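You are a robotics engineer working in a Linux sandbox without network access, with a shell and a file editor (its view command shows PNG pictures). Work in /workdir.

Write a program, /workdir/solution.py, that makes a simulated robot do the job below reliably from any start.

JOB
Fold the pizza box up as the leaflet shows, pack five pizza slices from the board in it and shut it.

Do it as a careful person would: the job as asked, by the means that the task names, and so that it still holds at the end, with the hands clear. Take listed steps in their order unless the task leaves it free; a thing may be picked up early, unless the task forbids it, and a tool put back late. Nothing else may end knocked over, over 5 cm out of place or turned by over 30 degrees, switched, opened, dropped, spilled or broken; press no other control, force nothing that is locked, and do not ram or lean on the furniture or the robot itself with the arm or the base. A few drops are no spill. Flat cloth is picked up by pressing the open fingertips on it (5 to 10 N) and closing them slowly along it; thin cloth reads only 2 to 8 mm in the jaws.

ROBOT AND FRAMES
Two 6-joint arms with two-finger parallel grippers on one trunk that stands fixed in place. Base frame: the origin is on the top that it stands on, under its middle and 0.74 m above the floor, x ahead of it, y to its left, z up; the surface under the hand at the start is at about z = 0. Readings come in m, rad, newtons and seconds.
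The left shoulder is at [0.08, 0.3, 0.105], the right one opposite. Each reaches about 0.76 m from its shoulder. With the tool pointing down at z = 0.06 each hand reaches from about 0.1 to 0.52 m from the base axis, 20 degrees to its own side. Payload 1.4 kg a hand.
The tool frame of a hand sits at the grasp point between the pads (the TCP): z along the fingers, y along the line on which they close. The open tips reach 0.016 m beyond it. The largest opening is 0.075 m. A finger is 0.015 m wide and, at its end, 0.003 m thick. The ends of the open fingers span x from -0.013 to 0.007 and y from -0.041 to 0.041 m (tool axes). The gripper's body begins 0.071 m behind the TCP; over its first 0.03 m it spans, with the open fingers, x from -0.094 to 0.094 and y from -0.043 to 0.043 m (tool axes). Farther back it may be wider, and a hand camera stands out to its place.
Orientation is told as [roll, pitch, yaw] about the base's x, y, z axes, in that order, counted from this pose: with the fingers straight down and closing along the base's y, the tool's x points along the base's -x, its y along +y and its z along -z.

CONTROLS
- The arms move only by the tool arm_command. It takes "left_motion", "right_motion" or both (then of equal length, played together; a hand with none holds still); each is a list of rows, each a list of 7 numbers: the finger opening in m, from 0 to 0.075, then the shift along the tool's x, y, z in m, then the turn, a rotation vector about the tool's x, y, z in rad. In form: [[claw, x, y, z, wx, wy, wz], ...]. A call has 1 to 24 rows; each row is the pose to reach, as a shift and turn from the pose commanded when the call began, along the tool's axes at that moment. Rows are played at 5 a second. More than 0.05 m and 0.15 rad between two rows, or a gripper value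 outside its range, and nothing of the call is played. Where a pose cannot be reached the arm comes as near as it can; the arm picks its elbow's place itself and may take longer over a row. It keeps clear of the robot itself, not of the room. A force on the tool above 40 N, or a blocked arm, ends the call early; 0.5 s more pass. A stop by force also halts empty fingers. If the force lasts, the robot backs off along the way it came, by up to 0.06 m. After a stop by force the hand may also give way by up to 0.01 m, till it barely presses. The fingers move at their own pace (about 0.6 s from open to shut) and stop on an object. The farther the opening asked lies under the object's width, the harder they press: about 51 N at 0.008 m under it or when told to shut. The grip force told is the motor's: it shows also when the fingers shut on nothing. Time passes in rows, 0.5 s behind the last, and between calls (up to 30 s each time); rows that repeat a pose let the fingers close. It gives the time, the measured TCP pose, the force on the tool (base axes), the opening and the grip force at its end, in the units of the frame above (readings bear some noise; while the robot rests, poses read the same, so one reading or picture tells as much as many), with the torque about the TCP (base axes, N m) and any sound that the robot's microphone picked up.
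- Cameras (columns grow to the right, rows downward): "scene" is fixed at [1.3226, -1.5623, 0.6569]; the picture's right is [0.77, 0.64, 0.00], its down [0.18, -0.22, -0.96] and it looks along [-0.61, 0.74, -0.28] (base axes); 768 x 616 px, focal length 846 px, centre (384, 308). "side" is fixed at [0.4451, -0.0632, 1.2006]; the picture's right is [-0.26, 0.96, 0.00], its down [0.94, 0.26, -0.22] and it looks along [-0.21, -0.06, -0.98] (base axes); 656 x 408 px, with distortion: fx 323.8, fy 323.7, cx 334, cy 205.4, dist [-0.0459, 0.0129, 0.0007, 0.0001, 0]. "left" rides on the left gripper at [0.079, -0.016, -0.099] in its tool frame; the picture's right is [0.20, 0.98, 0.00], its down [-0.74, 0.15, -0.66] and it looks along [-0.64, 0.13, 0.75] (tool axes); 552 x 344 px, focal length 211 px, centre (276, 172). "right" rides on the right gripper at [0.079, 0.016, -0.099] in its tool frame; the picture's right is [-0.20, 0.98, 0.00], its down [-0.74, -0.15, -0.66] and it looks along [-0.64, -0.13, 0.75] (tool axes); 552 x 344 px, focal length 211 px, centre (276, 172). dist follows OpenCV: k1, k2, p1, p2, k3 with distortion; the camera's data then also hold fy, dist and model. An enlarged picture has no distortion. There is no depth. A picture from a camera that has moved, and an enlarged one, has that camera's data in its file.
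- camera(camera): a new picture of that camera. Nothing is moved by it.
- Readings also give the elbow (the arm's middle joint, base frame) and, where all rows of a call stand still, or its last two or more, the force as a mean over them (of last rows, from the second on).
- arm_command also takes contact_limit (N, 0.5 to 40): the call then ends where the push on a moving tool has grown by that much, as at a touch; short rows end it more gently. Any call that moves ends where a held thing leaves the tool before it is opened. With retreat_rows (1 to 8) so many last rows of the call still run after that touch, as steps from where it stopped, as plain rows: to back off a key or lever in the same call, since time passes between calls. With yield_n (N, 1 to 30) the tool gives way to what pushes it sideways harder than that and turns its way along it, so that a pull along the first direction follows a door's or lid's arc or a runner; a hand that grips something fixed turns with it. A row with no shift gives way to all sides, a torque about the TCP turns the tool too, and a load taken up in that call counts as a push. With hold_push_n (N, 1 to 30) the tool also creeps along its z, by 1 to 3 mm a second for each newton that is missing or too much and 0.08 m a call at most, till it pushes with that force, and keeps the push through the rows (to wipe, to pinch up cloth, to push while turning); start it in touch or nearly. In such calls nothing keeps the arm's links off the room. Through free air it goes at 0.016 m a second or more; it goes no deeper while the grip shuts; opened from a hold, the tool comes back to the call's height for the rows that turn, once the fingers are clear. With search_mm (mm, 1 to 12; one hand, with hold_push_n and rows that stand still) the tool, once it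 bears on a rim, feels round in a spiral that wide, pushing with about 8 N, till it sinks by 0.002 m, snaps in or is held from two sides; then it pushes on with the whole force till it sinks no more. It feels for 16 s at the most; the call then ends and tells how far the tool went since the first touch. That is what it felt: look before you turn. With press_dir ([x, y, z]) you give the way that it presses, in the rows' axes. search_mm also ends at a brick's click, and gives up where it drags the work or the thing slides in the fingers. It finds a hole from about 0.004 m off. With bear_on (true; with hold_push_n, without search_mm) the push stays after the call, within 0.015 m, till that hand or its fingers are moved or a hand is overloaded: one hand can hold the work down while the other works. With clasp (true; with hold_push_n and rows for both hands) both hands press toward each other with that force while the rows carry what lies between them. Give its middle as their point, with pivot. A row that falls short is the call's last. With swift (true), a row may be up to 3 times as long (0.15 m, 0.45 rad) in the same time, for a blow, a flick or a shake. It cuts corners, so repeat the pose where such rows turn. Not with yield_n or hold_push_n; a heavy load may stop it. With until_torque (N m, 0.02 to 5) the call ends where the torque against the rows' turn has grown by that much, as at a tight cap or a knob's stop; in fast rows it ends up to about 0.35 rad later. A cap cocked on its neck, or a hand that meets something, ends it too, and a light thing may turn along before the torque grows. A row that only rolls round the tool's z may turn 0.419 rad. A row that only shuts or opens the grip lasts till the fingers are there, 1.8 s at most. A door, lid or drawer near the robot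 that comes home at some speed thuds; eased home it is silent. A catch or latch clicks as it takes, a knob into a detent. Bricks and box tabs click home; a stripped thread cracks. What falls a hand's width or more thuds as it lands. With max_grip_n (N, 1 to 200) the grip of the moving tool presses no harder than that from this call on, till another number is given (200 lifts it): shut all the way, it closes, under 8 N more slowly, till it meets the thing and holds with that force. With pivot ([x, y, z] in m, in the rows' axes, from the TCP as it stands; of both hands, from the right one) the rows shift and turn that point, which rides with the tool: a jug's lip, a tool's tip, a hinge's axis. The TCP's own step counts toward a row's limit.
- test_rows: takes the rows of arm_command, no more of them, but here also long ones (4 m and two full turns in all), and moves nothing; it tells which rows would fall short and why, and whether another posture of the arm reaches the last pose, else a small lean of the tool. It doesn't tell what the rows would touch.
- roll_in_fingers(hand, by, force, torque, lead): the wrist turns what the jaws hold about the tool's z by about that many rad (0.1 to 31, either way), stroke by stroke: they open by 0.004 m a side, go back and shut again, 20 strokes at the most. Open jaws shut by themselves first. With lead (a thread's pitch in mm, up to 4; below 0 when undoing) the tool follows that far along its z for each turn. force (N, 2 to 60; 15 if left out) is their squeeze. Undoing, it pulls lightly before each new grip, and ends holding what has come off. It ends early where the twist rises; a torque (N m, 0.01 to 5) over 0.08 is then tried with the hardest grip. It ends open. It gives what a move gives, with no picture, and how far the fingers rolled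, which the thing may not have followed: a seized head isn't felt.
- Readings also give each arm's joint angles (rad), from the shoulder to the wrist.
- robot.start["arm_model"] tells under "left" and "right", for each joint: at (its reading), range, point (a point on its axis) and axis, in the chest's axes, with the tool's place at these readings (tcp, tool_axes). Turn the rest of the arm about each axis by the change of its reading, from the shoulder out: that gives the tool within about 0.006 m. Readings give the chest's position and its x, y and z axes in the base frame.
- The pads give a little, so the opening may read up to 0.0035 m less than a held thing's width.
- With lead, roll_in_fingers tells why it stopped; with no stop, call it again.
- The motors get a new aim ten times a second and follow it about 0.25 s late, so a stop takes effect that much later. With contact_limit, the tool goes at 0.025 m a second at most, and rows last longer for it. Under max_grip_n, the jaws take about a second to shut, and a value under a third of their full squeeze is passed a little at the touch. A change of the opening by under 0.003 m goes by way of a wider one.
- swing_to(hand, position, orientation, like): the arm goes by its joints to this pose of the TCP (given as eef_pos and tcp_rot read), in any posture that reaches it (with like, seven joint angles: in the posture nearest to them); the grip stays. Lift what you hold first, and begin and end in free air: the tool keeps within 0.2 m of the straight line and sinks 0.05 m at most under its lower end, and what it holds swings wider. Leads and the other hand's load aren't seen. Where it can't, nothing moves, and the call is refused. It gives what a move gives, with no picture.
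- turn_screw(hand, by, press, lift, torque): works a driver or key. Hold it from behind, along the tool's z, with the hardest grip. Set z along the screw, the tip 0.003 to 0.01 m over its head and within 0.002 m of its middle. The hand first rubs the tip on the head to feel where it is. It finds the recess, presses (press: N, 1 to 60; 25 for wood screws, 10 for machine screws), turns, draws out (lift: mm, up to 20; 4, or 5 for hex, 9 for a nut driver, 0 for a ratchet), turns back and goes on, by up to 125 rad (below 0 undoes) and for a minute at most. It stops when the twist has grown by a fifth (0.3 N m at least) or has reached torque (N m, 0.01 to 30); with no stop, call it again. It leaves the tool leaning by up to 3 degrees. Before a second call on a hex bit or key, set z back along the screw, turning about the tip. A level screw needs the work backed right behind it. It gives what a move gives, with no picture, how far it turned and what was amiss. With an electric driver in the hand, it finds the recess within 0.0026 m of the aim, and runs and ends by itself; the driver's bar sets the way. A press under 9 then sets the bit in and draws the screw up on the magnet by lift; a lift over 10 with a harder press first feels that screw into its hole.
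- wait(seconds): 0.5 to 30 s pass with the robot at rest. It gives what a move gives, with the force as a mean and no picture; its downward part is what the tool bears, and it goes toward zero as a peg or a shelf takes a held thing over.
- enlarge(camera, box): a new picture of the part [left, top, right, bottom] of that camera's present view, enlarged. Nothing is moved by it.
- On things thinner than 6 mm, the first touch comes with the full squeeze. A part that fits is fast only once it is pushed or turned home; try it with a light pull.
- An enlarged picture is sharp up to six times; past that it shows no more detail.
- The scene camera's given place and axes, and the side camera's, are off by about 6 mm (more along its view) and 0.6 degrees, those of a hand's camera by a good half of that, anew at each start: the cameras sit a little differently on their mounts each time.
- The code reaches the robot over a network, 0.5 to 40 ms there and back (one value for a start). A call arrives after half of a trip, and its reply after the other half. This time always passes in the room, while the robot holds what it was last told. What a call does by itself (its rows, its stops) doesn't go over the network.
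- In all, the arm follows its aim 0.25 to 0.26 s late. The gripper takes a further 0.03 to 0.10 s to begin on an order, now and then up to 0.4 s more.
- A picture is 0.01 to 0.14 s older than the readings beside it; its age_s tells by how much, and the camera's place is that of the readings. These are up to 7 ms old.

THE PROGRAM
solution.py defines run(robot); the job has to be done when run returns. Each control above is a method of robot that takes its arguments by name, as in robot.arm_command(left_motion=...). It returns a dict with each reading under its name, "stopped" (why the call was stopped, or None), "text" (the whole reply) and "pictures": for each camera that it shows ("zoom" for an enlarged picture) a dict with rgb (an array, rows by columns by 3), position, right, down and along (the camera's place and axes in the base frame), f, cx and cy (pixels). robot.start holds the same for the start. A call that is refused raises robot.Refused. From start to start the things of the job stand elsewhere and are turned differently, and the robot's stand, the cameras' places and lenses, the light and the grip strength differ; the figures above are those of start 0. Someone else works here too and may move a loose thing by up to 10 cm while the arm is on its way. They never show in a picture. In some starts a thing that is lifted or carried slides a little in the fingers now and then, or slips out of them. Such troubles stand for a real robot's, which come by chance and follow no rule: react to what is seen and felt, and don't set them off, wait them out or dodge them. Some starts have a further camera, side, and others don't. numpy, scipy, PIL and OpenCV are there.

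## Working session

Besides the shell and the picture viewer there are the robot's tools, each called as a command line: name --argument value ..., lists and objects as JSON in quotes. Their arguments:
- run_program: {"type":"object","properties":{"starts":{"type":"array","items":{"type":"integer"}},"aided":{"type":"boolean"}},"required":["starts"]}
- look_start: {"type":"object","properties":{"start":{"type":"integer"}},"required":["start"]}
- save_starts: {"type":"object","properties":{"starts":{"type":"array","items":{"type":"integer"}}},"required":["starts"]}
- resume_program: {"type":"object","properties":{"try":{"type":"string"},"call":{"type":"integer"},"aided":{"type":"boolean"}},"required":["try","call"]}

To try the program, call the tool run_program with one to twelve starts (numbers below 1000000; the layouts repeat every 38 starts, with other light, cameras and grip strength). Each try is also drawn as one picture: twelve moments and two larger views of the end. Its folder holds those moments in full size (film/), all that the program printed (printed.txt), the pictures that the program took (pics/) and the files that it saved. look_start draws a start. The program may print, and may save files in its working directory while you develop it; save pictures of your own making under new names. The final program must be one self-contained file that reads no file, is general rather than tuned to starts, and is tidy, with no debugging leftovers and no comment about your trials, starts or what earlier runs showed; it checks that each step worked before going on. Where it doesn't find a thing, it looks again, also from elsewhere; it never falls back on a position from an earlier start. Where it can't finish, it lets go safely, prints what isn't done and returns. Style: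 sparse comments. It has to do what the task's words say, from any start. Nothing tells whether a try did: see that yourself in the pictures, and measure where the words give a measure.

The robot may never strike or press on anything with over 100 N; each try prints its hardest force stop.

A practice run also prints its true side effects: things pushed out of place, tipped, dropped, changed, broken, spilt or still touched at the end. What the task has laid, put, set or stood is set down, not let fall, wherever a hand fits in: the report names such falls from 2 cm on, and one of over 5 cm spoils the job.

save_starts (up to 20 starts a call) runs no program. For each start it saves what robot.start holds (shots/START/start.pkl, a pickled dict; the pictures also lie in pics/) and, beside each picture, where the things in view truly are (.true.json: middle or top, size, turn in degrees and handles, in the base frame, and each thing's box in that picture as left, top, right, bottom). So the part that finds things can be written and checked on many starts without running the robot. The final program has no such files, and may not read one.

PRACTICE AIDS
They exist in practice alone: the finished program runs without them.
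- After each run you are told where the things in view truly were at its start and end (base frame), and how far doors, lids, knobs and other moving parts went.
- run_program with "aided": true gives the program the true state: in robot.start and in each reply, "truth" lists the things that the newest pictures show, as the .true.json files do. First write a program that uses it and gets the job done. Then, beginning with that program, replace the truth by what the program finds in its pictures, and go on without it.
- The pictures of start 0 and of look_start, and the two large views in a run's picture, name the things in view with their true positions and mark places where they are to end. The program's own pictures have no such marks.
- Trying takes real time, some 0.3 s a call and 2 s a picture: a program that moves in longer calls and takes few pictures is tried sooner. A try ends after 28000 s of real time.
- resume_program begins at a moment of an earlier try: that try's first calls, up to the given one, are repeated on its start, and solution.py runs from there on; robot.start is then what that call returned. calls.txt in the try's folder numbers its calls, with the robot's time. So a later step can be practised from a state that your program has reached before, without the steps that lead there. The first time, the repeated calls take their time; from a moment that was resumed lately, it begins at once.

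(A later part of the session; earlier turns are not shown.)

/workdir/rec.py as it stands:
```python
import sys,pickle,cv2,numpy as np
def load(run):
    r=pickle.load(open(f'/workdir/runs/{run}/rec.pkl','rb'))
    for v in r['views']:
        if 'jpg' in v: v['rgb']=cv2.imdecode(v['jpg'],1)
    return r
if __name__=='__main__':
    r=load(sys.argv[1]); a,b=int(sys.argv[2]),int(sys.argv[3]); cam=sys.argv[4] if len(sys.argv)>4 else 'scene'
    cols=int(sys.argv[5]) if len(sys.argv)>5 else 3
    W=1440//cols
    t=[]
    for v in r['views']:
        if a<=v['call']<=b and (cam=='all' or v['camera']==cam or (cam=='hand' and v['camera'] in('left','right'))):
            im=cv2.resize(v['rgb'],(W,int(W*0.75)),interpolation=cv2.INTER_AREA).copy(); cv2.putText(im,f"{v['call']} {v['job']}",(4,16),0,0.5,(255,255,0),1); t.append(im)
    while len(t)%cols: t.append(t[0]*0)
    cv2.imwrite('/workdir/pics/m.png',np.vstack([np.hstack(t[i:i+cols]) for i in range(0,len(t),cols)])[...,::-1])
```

View /workdir/pics/m1.png

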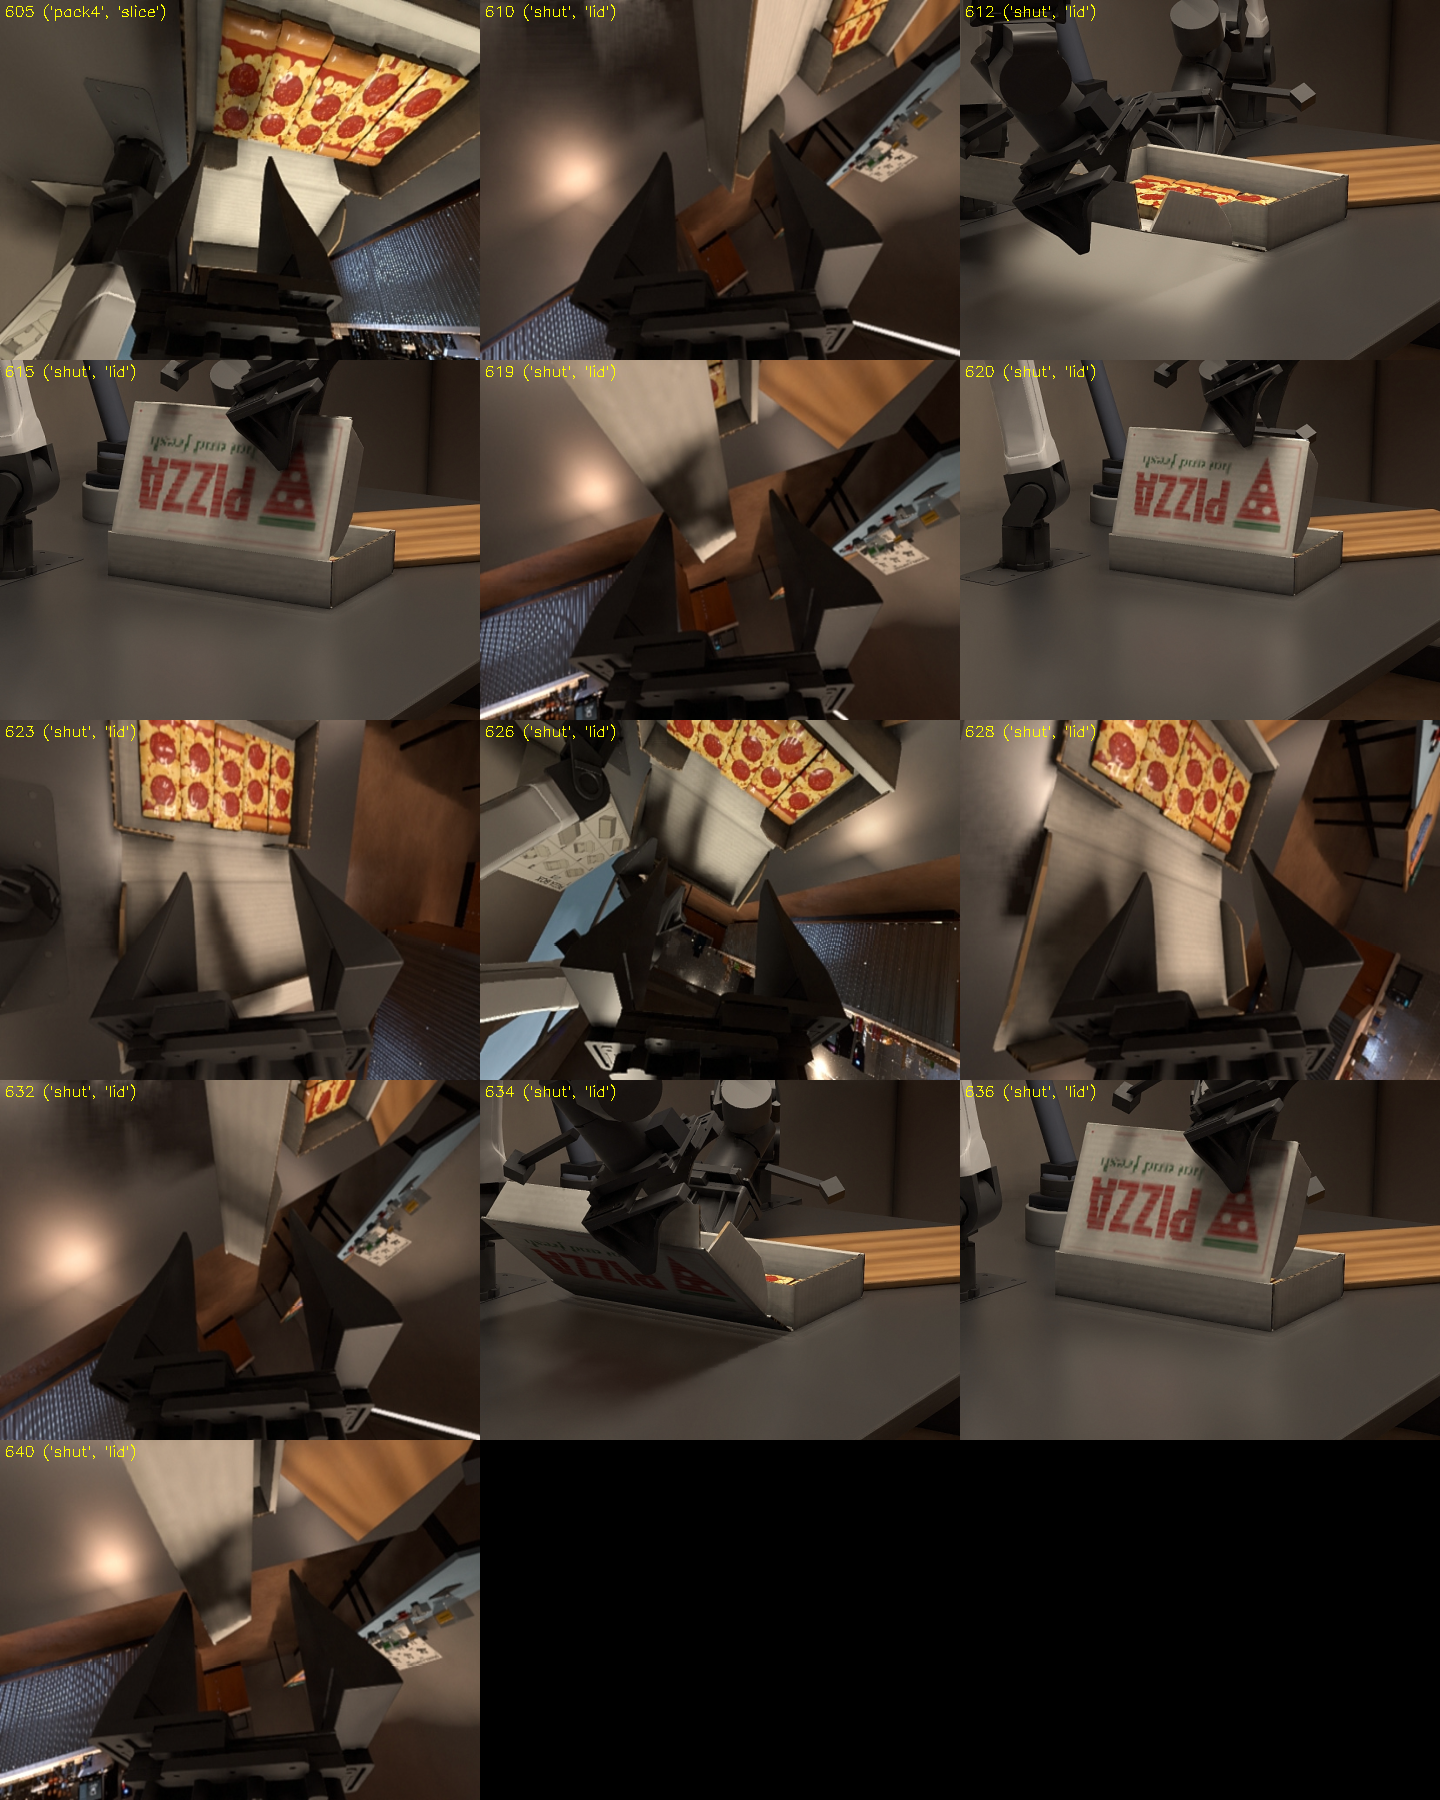

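```bash
cd /workdir && cat > t_x.py <<'E'
import rec,cv2,numpy as np,sys
for run,calls in (('046_start2',(615,620,636)),('046_start3',range(664,690))):
    r=rec.load(run)
    for v in r['views']:
        if v['call'] in calls and v['camera']=='scene':
            print(run,v['call'],{k:round(a) for k,a in v['truth']['folds'].items() if k[:3] in('sid','hee','win','bac','lid','fla')}, v['rgb'].shape)
            cv2.imwrite(f'pics/x_{run}_{v["call"]}.png',v['rgb'][...,::-1])
    n=0
    for i,c in enumerate(r['record']):
        if c['reply'].get('stopped') and c['reply']['time']>1190:
            for d in r['record'][i-1:i+1]: print(round(d['reply']['time']),np.round(d['reply']['right_force']),np.round(d['reply']['left_force']),np.round(d['reply']['right_torque'],1),(d['reply']['stopped'] or '')[:200])
E
python3 t_x.py; ls pics/x_046*
```

```text
046_start2 615 {'back': 20, 'side+': 90, 'heel+': 87, 'lid': 18, 'side-': 90, 'heel-': 90, 'wing-': 91, 'flap': 79, 'wing+': 93} (616, 768, 3)
046_start2 620 {'back': 20, 'side+': 90, 'heel+': 87, 'lid': 19, 'side-': 90, 'heel-': 90, 'wing-': 91, 'flap': 80, 'wing+': 93} (616, 768, 3)
046_start2 636 {'back': 28, 'side+': 90, 'heel+': 87, 'lid': 20, 'side-': 90, 'heel-': 90, 'wing-': 91, 'flap': 82, 'wing+': 93} (616, 768, 3)
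1263 [-2. -2.  3.] [0. 2. 2.] [-0.3 -0.   0. ] 
1265 [-3. -1.  6.] [ 1.  0. -0.] [-0.4 -0.2 -0. ] stopped in row 7 (right hand): the force on the tool passed its limit at 51 N (the readings are from after the stop); the commanded pose is now the measured one
1320 [-5. -5. 12.] [ 0. -1.  0.] [-1.1 -0.2 -0.1] 
1322 [-6. -1. 11.] [ 0. -0.  0.] [-0.8 -0.2 -0.2] stopped in row 7 (right hand): the force on the tool passed its limit at 49 N (the readings are from after the stop); the commanded pose is now the measured one
1409 [-8. -2.  9.] [-0.  2.  1.] [-1.   0.2 -0. ] 
1411 [-6.  3. 12.] [ 1.  1. -0.] [-0.9  0.2 -0.2] stopped in row 8 (right hand): the force on the tool passed its limit at 47 N (the readings are from after the stop); the commanded pose is now the measured one
1498 [-3. -2.  7.] [-1.  3.  1.] [-0.6  0.1 -0. ] 
1500 [-5.  1. 10.] [0. 1. 0.] [-0.7  0.1 -0.1] stopped in row 8 (right hand): the force on the tool passed its limit at 47 N (the readings are from after the stop); the commanded pose is now the measured one
046_start3 670 {'heel-': 88, 'wing-': 94, 'side-': 90, 'side+': 90, 'back': 16, 'heel+': 87, 'lid': -1, 'wing+': 94, 'flap': 81} (616, 768, 3)
046_start3 673 {'heel-': 88, 'wing-': 94, 'side-': 90, 'side+': 90, 'back': 16, 'heel+': 87, 'lid': 17, 'wing+': 94, 'flap': 79} (616, 768, 3)
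046_start3 678 {'heel-': 88, 'wing-': 94, 'side-': 90, 'side+': 90, 'back': 16, 'heel+': 87, 'lid': 20, 'wing+': 94, 'flap': 81} (616, 768, 3)
1217 [ 4. -6.  4.] [-1.  5.  1.] [-0.3 -0.4  0. ] 
1219 [-5. -5. 11.] [-1.  3.  1.] [-0.4 -0.7 -0.2] stopped in row 8 (right hand): the force on the tool passed its limit at 52 N (the readings are from after the stop); the commanded pose is now the measured one
pics/x_046_start2_615.png
pics/x_046_start2_620.png
pics/x_046_start2_636.png
pics/x_046_start3_670.png
pics/x_046_start3_673.png
pics/x_046_start3_678.png
```

```bash
cd /workdir && python3 -c "
import cv2,numpy as np
a=[cv2.imread(f'pics/x_046_{n}.png') for n in ('start2_615','start2_620','start3_673','start3_678')]
a=[np.clip(255*(x/255.)**0.7,0,255).astype('uint8') for x in a]
cv2.imwrite('pics/m.png',np.vstack([np.hstack(a[:2]),np.hstack(a[2:])]))"
```

```text
(no output)
```

View /workdir/pics/m.png

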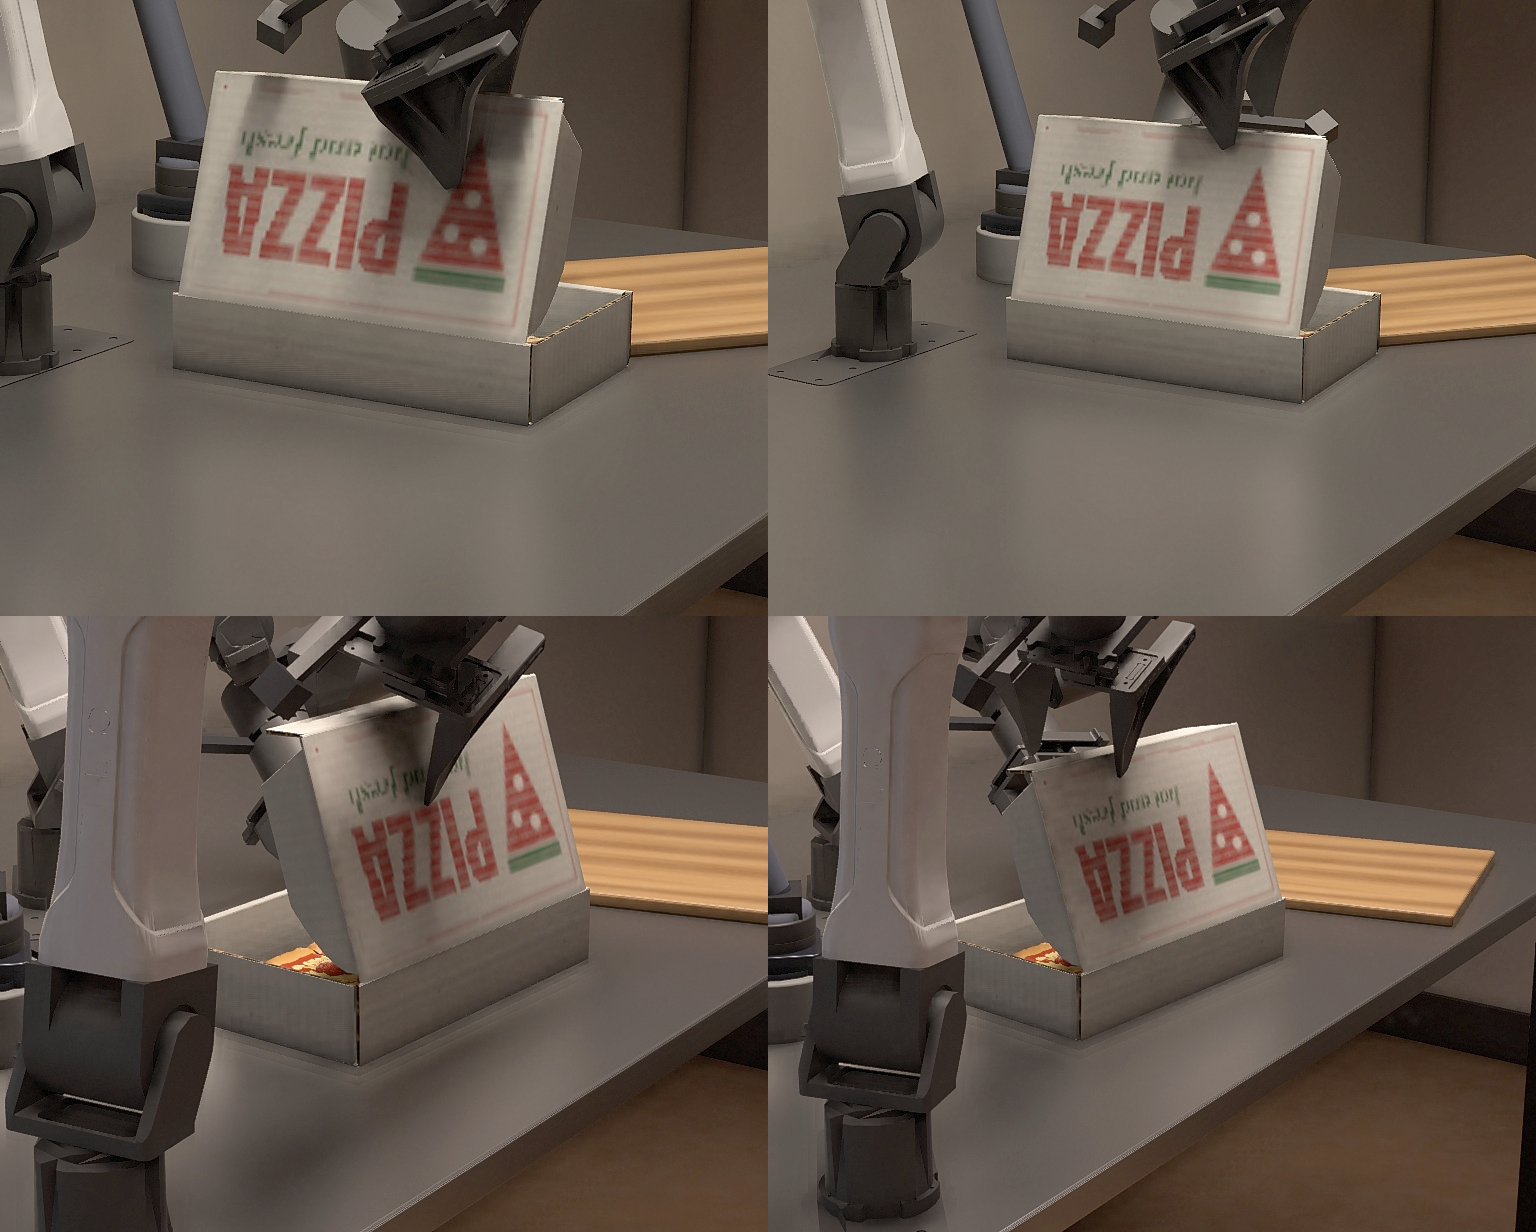

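```bash
cd /workdir && for d in runs/04[0-5]_*; do if grep -q "shut" $d/log.txt; then echo "== $d"; awk '/^#/{f=0; if (index($0,"shut")) {n++; if (n==1) f=1}} f' $d/log.txt | grep -v TEXT | cut -c1-150 | head -14; fi; done | head -150
```

```text
== runs/043_start1
# ('shut', 'lid') right cost 0.6 call 600 t=1066 cpu 1.2
  hold l tip=77,-71,28 w=9 e=0,-0,-0 F=-4,3,-0 g=38 box=331,-87,2 -243 t0 
   check 0.52 moved [ 0.9 -1.5] err [-0.2  0.7]
  r tip=-243,11,66 w=75 e=-1,0,0 F=2,0,1 g=0 box=332,-87,2 -243 t0 
  r tip=8,9,149 w=75 e=2,2,2 F=2,1,2 g=0 box=332,-86,2 -243 t0 flap=80 lid=108 wing-=75
  r tip=51,6,94 w=75 e=1,2,1 F=1,-0,0 g=0 flap=82
  r tip=34,-2,76 w=53 e=-1,1,0 F=-1,-2,-0 g=0 
  r tip=32,3,64 w=49 e=-2,-0,-1 F=1,4,1 g=0 
  r tip=58,11,42 w=75 e=-1,3,-0 F=-1,-1,0 g=0 
  r tip=58,-1,60 w=75 e=0,0,-0 F=0,-0,-0 g=0 
  r tip=59,-4,99 w=75 e=1,-0,-0 F=-0,-1,-1 g=0 
   fit 0.38 err [-0.7  0.3] 0.9  tip= 
OUT OF TIME
real 2264 sim 1111 cpu 147
== runs/044_start52
# ('shut', 'lid') right cost 0.6 call 441 t=745 cpu 2.3
  hold l tip=77,-71,30 w=9 e=0,-0,-0 F=-4,2,-0 g=38 box=324,-15,2 -255 t0 
   check 0.38 moved [-1.3  1.8] err [-3.9 -2.6]
  r tip=-244,9,55 w=75 e=0,-0,1 F=0,0,0 g=0 
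  r tip=4,8,149 w=75 e=1,0,2 F=-2,-4,-2 g=0 box=321,-12,2 -255 t0 lid=26
  r tip=50,3,94 w=75 e=1,1,1 F=-2,-3,-1 g=0 box=261,229,4 -257 t2 back=32 lid=7
  r tip=46,-2,76 w=55 e=3,2,0 F=-2,-3,4 g=9 box=271,231,37 -260 t27 back=30 lid=44
  r tip=40,-2,68 w=52 e=1,-1,-2 F=-2,2,10 g=15 box=274,228,41 -261 t30 
  r tip=53,11,41 w=75 e=-1,3,-0 F=0,-0,2 g=1 box=269,251,30 -261 t21 lid=18
  r tip=59,1,60 w=75 e=0,1,-0 F=-0,1,-2 g=0 box=267,255,22 -260 t15 
  r tip=61,-1,98 w=75 e=1,0,-0 F=-1,1,-2 g=0 box=267,258,2 -260 t0 
   fit 0.47 err [-0.5 -3.6] 0.2  tip= 
  hold l tip=1,-125,29 w=2 e=-0,0,0 F=1,0,-0 g=36 box=265,257,2 -260 t0 
== runs/044_start77
# ('shut', 'lid') right cost 0.6 call 477 t=848 cpu 1.4
  hold l tip=76,-70,29 w=9 e=0,-0,-0 F=-3,2,0 g=38 box=316,-97,2 -246 t0 
   check 0.49 moved [1.3 1.2] err [-0.2  4.4]
  r tip=-247,9,55 w=75 e=-1,0,0 F=-0,-1,1 g=0 
  r tip=3,8,148 w=75 e=1,1,2 F=2,-1,3 g=0 box=314,-95,2 -247 t0 lid=27
  r tip=40,4,94 w=75 e=-1,0,1 F=-0,-2,8 g=0 box=287,-10,2 -258 t0 back=43 lid=70
  r tip=16,9,91 w=73 e=-8,2,6 F=3,-0,27 g=54 box=286,-3,1 -258 t0 flap=95 lid=73
   stopped: stopped in row 4 (right hand): the force on the tool passed its limit at 46 N (the readings are from after the
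SNAG stopped in row 4 (right hand): the force on the tool passed its limit at 46 N (the readings are from after the stop); the commanded pose is now t
   fit 0.49 err [-2.5  1.1] 0.7  tip= back=54 flap=83 lid=45
  hold l tip=80,0,27 w=9 e=0,1,0 F=1,-2,-1 g=38 box=285,-2,14 -259 t1 back=32 flap=78 lid=30
== runs/044_start81
# ('shut', 'lid') right cost 1.4 call 477 t=795 cpu 2.4
  hold l tip=78,-68,29 w=9 e=-0,0,-0 F=-0,-0,1 g=38 box=345,58,2 -229 t0 
   check 0.36 moved [3.5 1.4] err [ 0.5 -2.8]
  r tip=-250,55,57 w=75 e=-1,-1,0 F=-1,-0,2 g=0 
  r tip=5,52,140 w=75 e=-0,-1,1 F=0,0,3 g=0 box=342,61,2 -229 t0 lid=32
  r tip=46,57,91 w=75 e=-1,0,1 F=1,-1,1 g=0 box=252,248,2 -249 t0 back=35 lid=13
   stopped: stopped in row 9 (right hand): the held thing left the tool; the commanded pose is now the measured one
  r tip=47,34,79 w=57 e=4,-1,-1 F=0,-1,3 g=2 box=244,255,20 -246 t13 back=18 flap=105 lid=56
   stopped: stopped in row 3 (right hand): the held thing left the tool; the commanded pose is now the measured one
  r tip=39,34,72 w=50 e=3,-3,-4 F=-2,0,14 g=20 box=239,252,25 -243 t17 flap=103
  r tip=31,63,47 w=75 e=-6,-2,-2 F=6,-9,19 g=0 box=237,250,24 -246 t16 flap=94 lid=38
  r tip=38,54,59 w=75 e=-4,-3,-2 F=4,-2,3 g=0 box=238,252,24 -245 t17 flap=88 lid=42
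  r tip=53,46,96 w=75 e=-1,-1,-0 F=1,0,-1 g=0 box=241,253,16 -244 t11 back=30 flap=84 lid=32
   fit 0.06 err [0. 0.] 0.0  tip= 
== runs/044_start87
# ('shut', 'lid') right cost 0.6 call 395 t=660 cpu 1.9
  hold l tip=77,-71,30 w=9 e=0,-0,-0 F=-3,1,-0 g=36 box=280,1,2 -243 t0 
   check 0.43 moved [ 1.7 -2. ] err [ 2.9 -0.2]
  r tip=-243,8,57 w=75 e=0,-0,0 F=1,-0,2 g=0 box=280,0,2 -243 t0 
  r tip=2,7,150 w=75 e=0,0,1 F=0,-3,1 g=0 box=278,2,2 -244 t0 lid=24
  r tip=23,-12,102 w=75 e=-4,-6,-0 F=6,-5,9 g=1 box=208,167,3 -245 t1 back=1 lid=63
  r tip=9,-10,92 w=54 e=-7,-4,3 F=7,-6,9 g=4 flap=90 lid=70
  r tip=-3,-9,87 w=50 e=-10,-8,1 F=5,-4,20 g=8 flap=94 lid=64
  r tip=16,2,54 w=75 e=-9,-4,0 F=8,-10,20 g=0 box=203,167,4 -244 t2 flap=128 lid=62 wing+=90
  r tip=37,1,65 w=75 e=-4,-3,-0 F=4,-5,9 g=0 flap=116 lid=69 wing+=86
  r tip=56,-5,99 w=75 e=0,-1,0 F=1,-1,-0 g=0 box=203,167,2 -242 t0 back=25 flap=98 lid=48
   fit 0.54 err [ 1.1 -2.6] -0.2  tip= 
  hold l tip=78,3,29 w=9 e=0,1,-0 F=-1,-0,-1 g=35 box=205,165,2 -242 t0 flap=80 lid=32
== runs/044_start90
# ('shut', 'lid') right cost 0.6 call 427 t=668 cpu 1.4
  hold l tip=78,-68,30 w=9 e=-0,0,-0 F=-4,0,2 g=40 box=383,52,2 -235 t0 
   check 0.57 moved [3.5 0.2] err [ 1.6 -3.4]
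  r tip=-244,10,55 w=75 e=-0,0,1 F=6,0,1 g=0 
  r tip=5,10,149 w=75 e=0,1,2 F=4,2,2 g=0 box=381,55,2 -235 t0 lid=25
  r tip=49,7,94 w=75 e=0,2,1 F=-0,-0,2 g=0 box=273,271,2 -244 t0 back=33 lid=6
  r tip=45,-4,75 w=55 e=2,2,0 F=-0,2,5 g=12 box=272,271,38 -243 t28 back=30 lid=45
  r tip=39,-4,69 w=52 e=1,-1,-3 F=-2,-2,6 g=18 box=273,269,40 -243 t29 
  r tip=54,13,40 w=75 e=-2,3,-0 F=-0,-1,2 g=1 box=261,291,26 -245 t18 back=23 lid=22
  r tip=57,2,59 w=75 e=-0,1,-0 F=1,-0,-2 g=0 box=261,293,24 -244 t16 back=28 lid=19
  r tip=59,-4,100 w=75 e=1,-0,-0 F=-2,-2,-2 g=0 box=260,296,2 -244 t0 back=30
   fit 0.54 err [-0.5 -2.3] 0.6  tip= 
  hold l tip=0,-127,29 w=2 e=-0,0,0 F=-4,-1,0 g=37 box=260,295,2 -243 t0 
== runs/045_start39
# ('shut', 'lid') right cost 1.2 call 536 t=896 cpu 2.5
  hold l tip=87,-23,28 w=0 e=0,0,-1 F=-2,2,0 g=38 
   check 0.49 moved [-1.1  5.5] err [0.  2.5]
  r tip=-246,57,53 w=75 e=-0,1,0 F=-0,-0,2 g=0 
  r tip=6,58,140 w=75 e=-1,2,1 F=1,-2,2 g=0 box=342,-81,2 -245 t0 lid=26
  r tip=53,57,90 w=75 e=-0,2,1 F=1,-1,2 g=1 lid=69
  r tip=53,57,90 w=75 e=-0,2,1 F=1,-1,2 g=0 flap=109
  r tip=56,58,75 w=75 e=-0,2,1 F=2,-2,5 g=0 box=342,-82,2 -245 t0 lid=79
  r tip=56,58,75 w=75 e=-0,2,1 F=0,-2,4 g=0 flap=96
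  r tip=58,59,53 w=75 e=-1,2,0 F=-2,-2,21 g=0 flap=91 lid=90
  r tip=54,52,64 w=75 e=0,1,-0 F=-0,0,-1 g=0 
  r tip=37,46,111 w=75 e=1,-0,-1 F=-1,0,-2 g=0 
   fit 0.12 err [3.  3.5] 3.9  tip= 
== runs/045_start41
# ('shut', 'lid') right cost 0.9 call 472 t=784 cpu 2.6
  hold l tip=88,-20,28 w=0 e=0,1,-1 F=-2,2,1 g=41 box=340,18,2 -238 t0 
   check 0.32 moved [0.6 3.2] err [ 2.3 -1.7]
  r tip=-248,58,54 w=75 e=-0,-0,0 F=0,-0,1 g=0 box=340,17,2 -239 t0 
  r tip=3,60,151 w=75 e=0,0,1 F=2,-2,3 g=0 lid=27
  r tip=50,59,98 w=75 e=0,1,1 F=2,1,2 g=0 box=339,17,2 -240 t0 lid=70
  r tip=50,59,98 w=75 e=-0,1,1 F=1,0,1 g=0 flap=112 lid=75
  r tip=51,60,84 w=75 e=-1,1,0 F=0,-1,5 g=0 box=340,12,2 -242 t0 flap=109 lid=82
  r tip=51,59,84 w=75 e=-1,1,0 F=1,-2,2 g=0 flap=92
  r tip=49,66,54 w=74 e=-3,1,-0 F=-1,-1,21 g=0 flap=87 lid=94
  r tip=51,54,73 w=75 e=-0,0,-0 F=-0,-0,-2 g=0 lid=91
  r tip=33,48,118 w=75 e=0,-1,-1 F=-0,1,-1 g=0 
   fit 0.11 err [2.3 3.3] 3.5  tip= 
== runs/045_start43
# ('shut', 'lid') left cost 0.2 call 628 t=1080 cpu 2.1
  hold r tip=77,-26,40 w=0 e=3,3,-0 F=3,-0,5 g=41 box=384,-7,2 -44 t0 front=-0 inner=10 rim=112
   check 0.42 moved [0.3 2.9] err [-2.2 -1.1]
  l tip=-256,48,35 w=75 e=-0,1,-1 F=-0,1,1 g=0 
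  l tip=5,49,155 w=75 e=-1,-1,-1 F=-3,3,0 g=0 box=384,-7,2 -45 t0 lid=14 side-=75
   stopped: stopped in row 8 (left hand): the force on the tool passed its limit at 49 N (the readings are from after the 
SNAG stopped in row 8 (left hand): the force on the tool passed its limit at 49 N (the readings are from after the stop); the commanded pose is now th
   fit 0.18 err [-2.2 -0.1] 0.7  tip= front=12 inner=3 lid=7 rim=67 side-=70 wing+=52 wing-=85
  hold r tip=-0,-126,28 w=2 e=0,0,-0 F=-2,-2,1 g=36 back=47 heel-=91 lid=0 side+=65 side-=90
== runs/045_start49
# ('shut', 'lid') left cost 0.1 call 552 t=825 cpu 2.7
  hold r tip=85,-50,27 w=0 e=-1,0,0 F=4,-1,-0 g=38 
   check 0.61 moved [-4.1  0.6] err [-1.6  2.2]
  l tip=-242,18,74 w=75 e=0,0,-1 F=0,0,1 g=0 
  l tip=11,21,157 w=75 e=-2,-2,-0 F=-3,2,-2 g=0 
  l tip=47,21,99 w=75 e=0,-0,-0 F=-3,2,-1 g=0 
  l tip=48,21,99 w=75 e=0,-1,-0 F=-2,2,-1 g=0 
  l tip=52,21,84 w=75 e=1,-0,-0 F=0,0,2 g=0 
  l tip=52,21,84 w=75 e=1,-0,-0 F=0,0,1 g=0 
  l tip=41,26,48 w=75 e=4,1,0 F=-2,0,1 g=0 
  l tip=51,22,74 w=75 e=1,-1,-0 F=1,-1,-2 g=0 
  l tip=39,23,120 w=75 e=-0,-1,-0 F=2,-2,1 g=0 
   fit 0.53 err [-1.1  4. ] -0.2  tip= 
== runs/045_start52
# ('shut', 'lid') left cost 0.9 call 584 t=932 cpu 3.3
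  hold r tip=88,50,26 w=0 e=-1,0,-0 F=-2,-1,-0 g=46 box=244,46,2 -140 t0 
   check 0.39 moved [ 0.5 -0.1] err [ 1.3 -0.8]
  l tip=-246,-60,55 w=75 e=0,1,-1 F=3,1,-0 g=0 
  l tip=-2,-59,154 w=75 e=1,-2,-1 F=-1,8,16 g=1 box=241,44,1 -138 t0 flap=60 lid=20
   stopped: stopped in row 5 (left hand): the force on the tool passed its limit at 48 N (the readings are from after the 
SNAG stopped in row 5 (left hand): the force on the tool passed its limit at 48 N (the readings are from after the stop); the commanded pose is now th
   fit 0.18 err [0. 0.] 0.0  tip= lid=16
== runs/045_start77
# ('shut', 'lid') right cost 1.2 call 488 t=795 cpu 2.4
  hold l tip=89,-23,27 w=0 e=1,0,-0 F=-1,2,1 g=43 
   check 0.45 moved [2.2 0.4] err [2.2 0.4]
  r tip=-249,57,54 w=75 e=-0,0,0 F=-0,-1,1 g=0 
```

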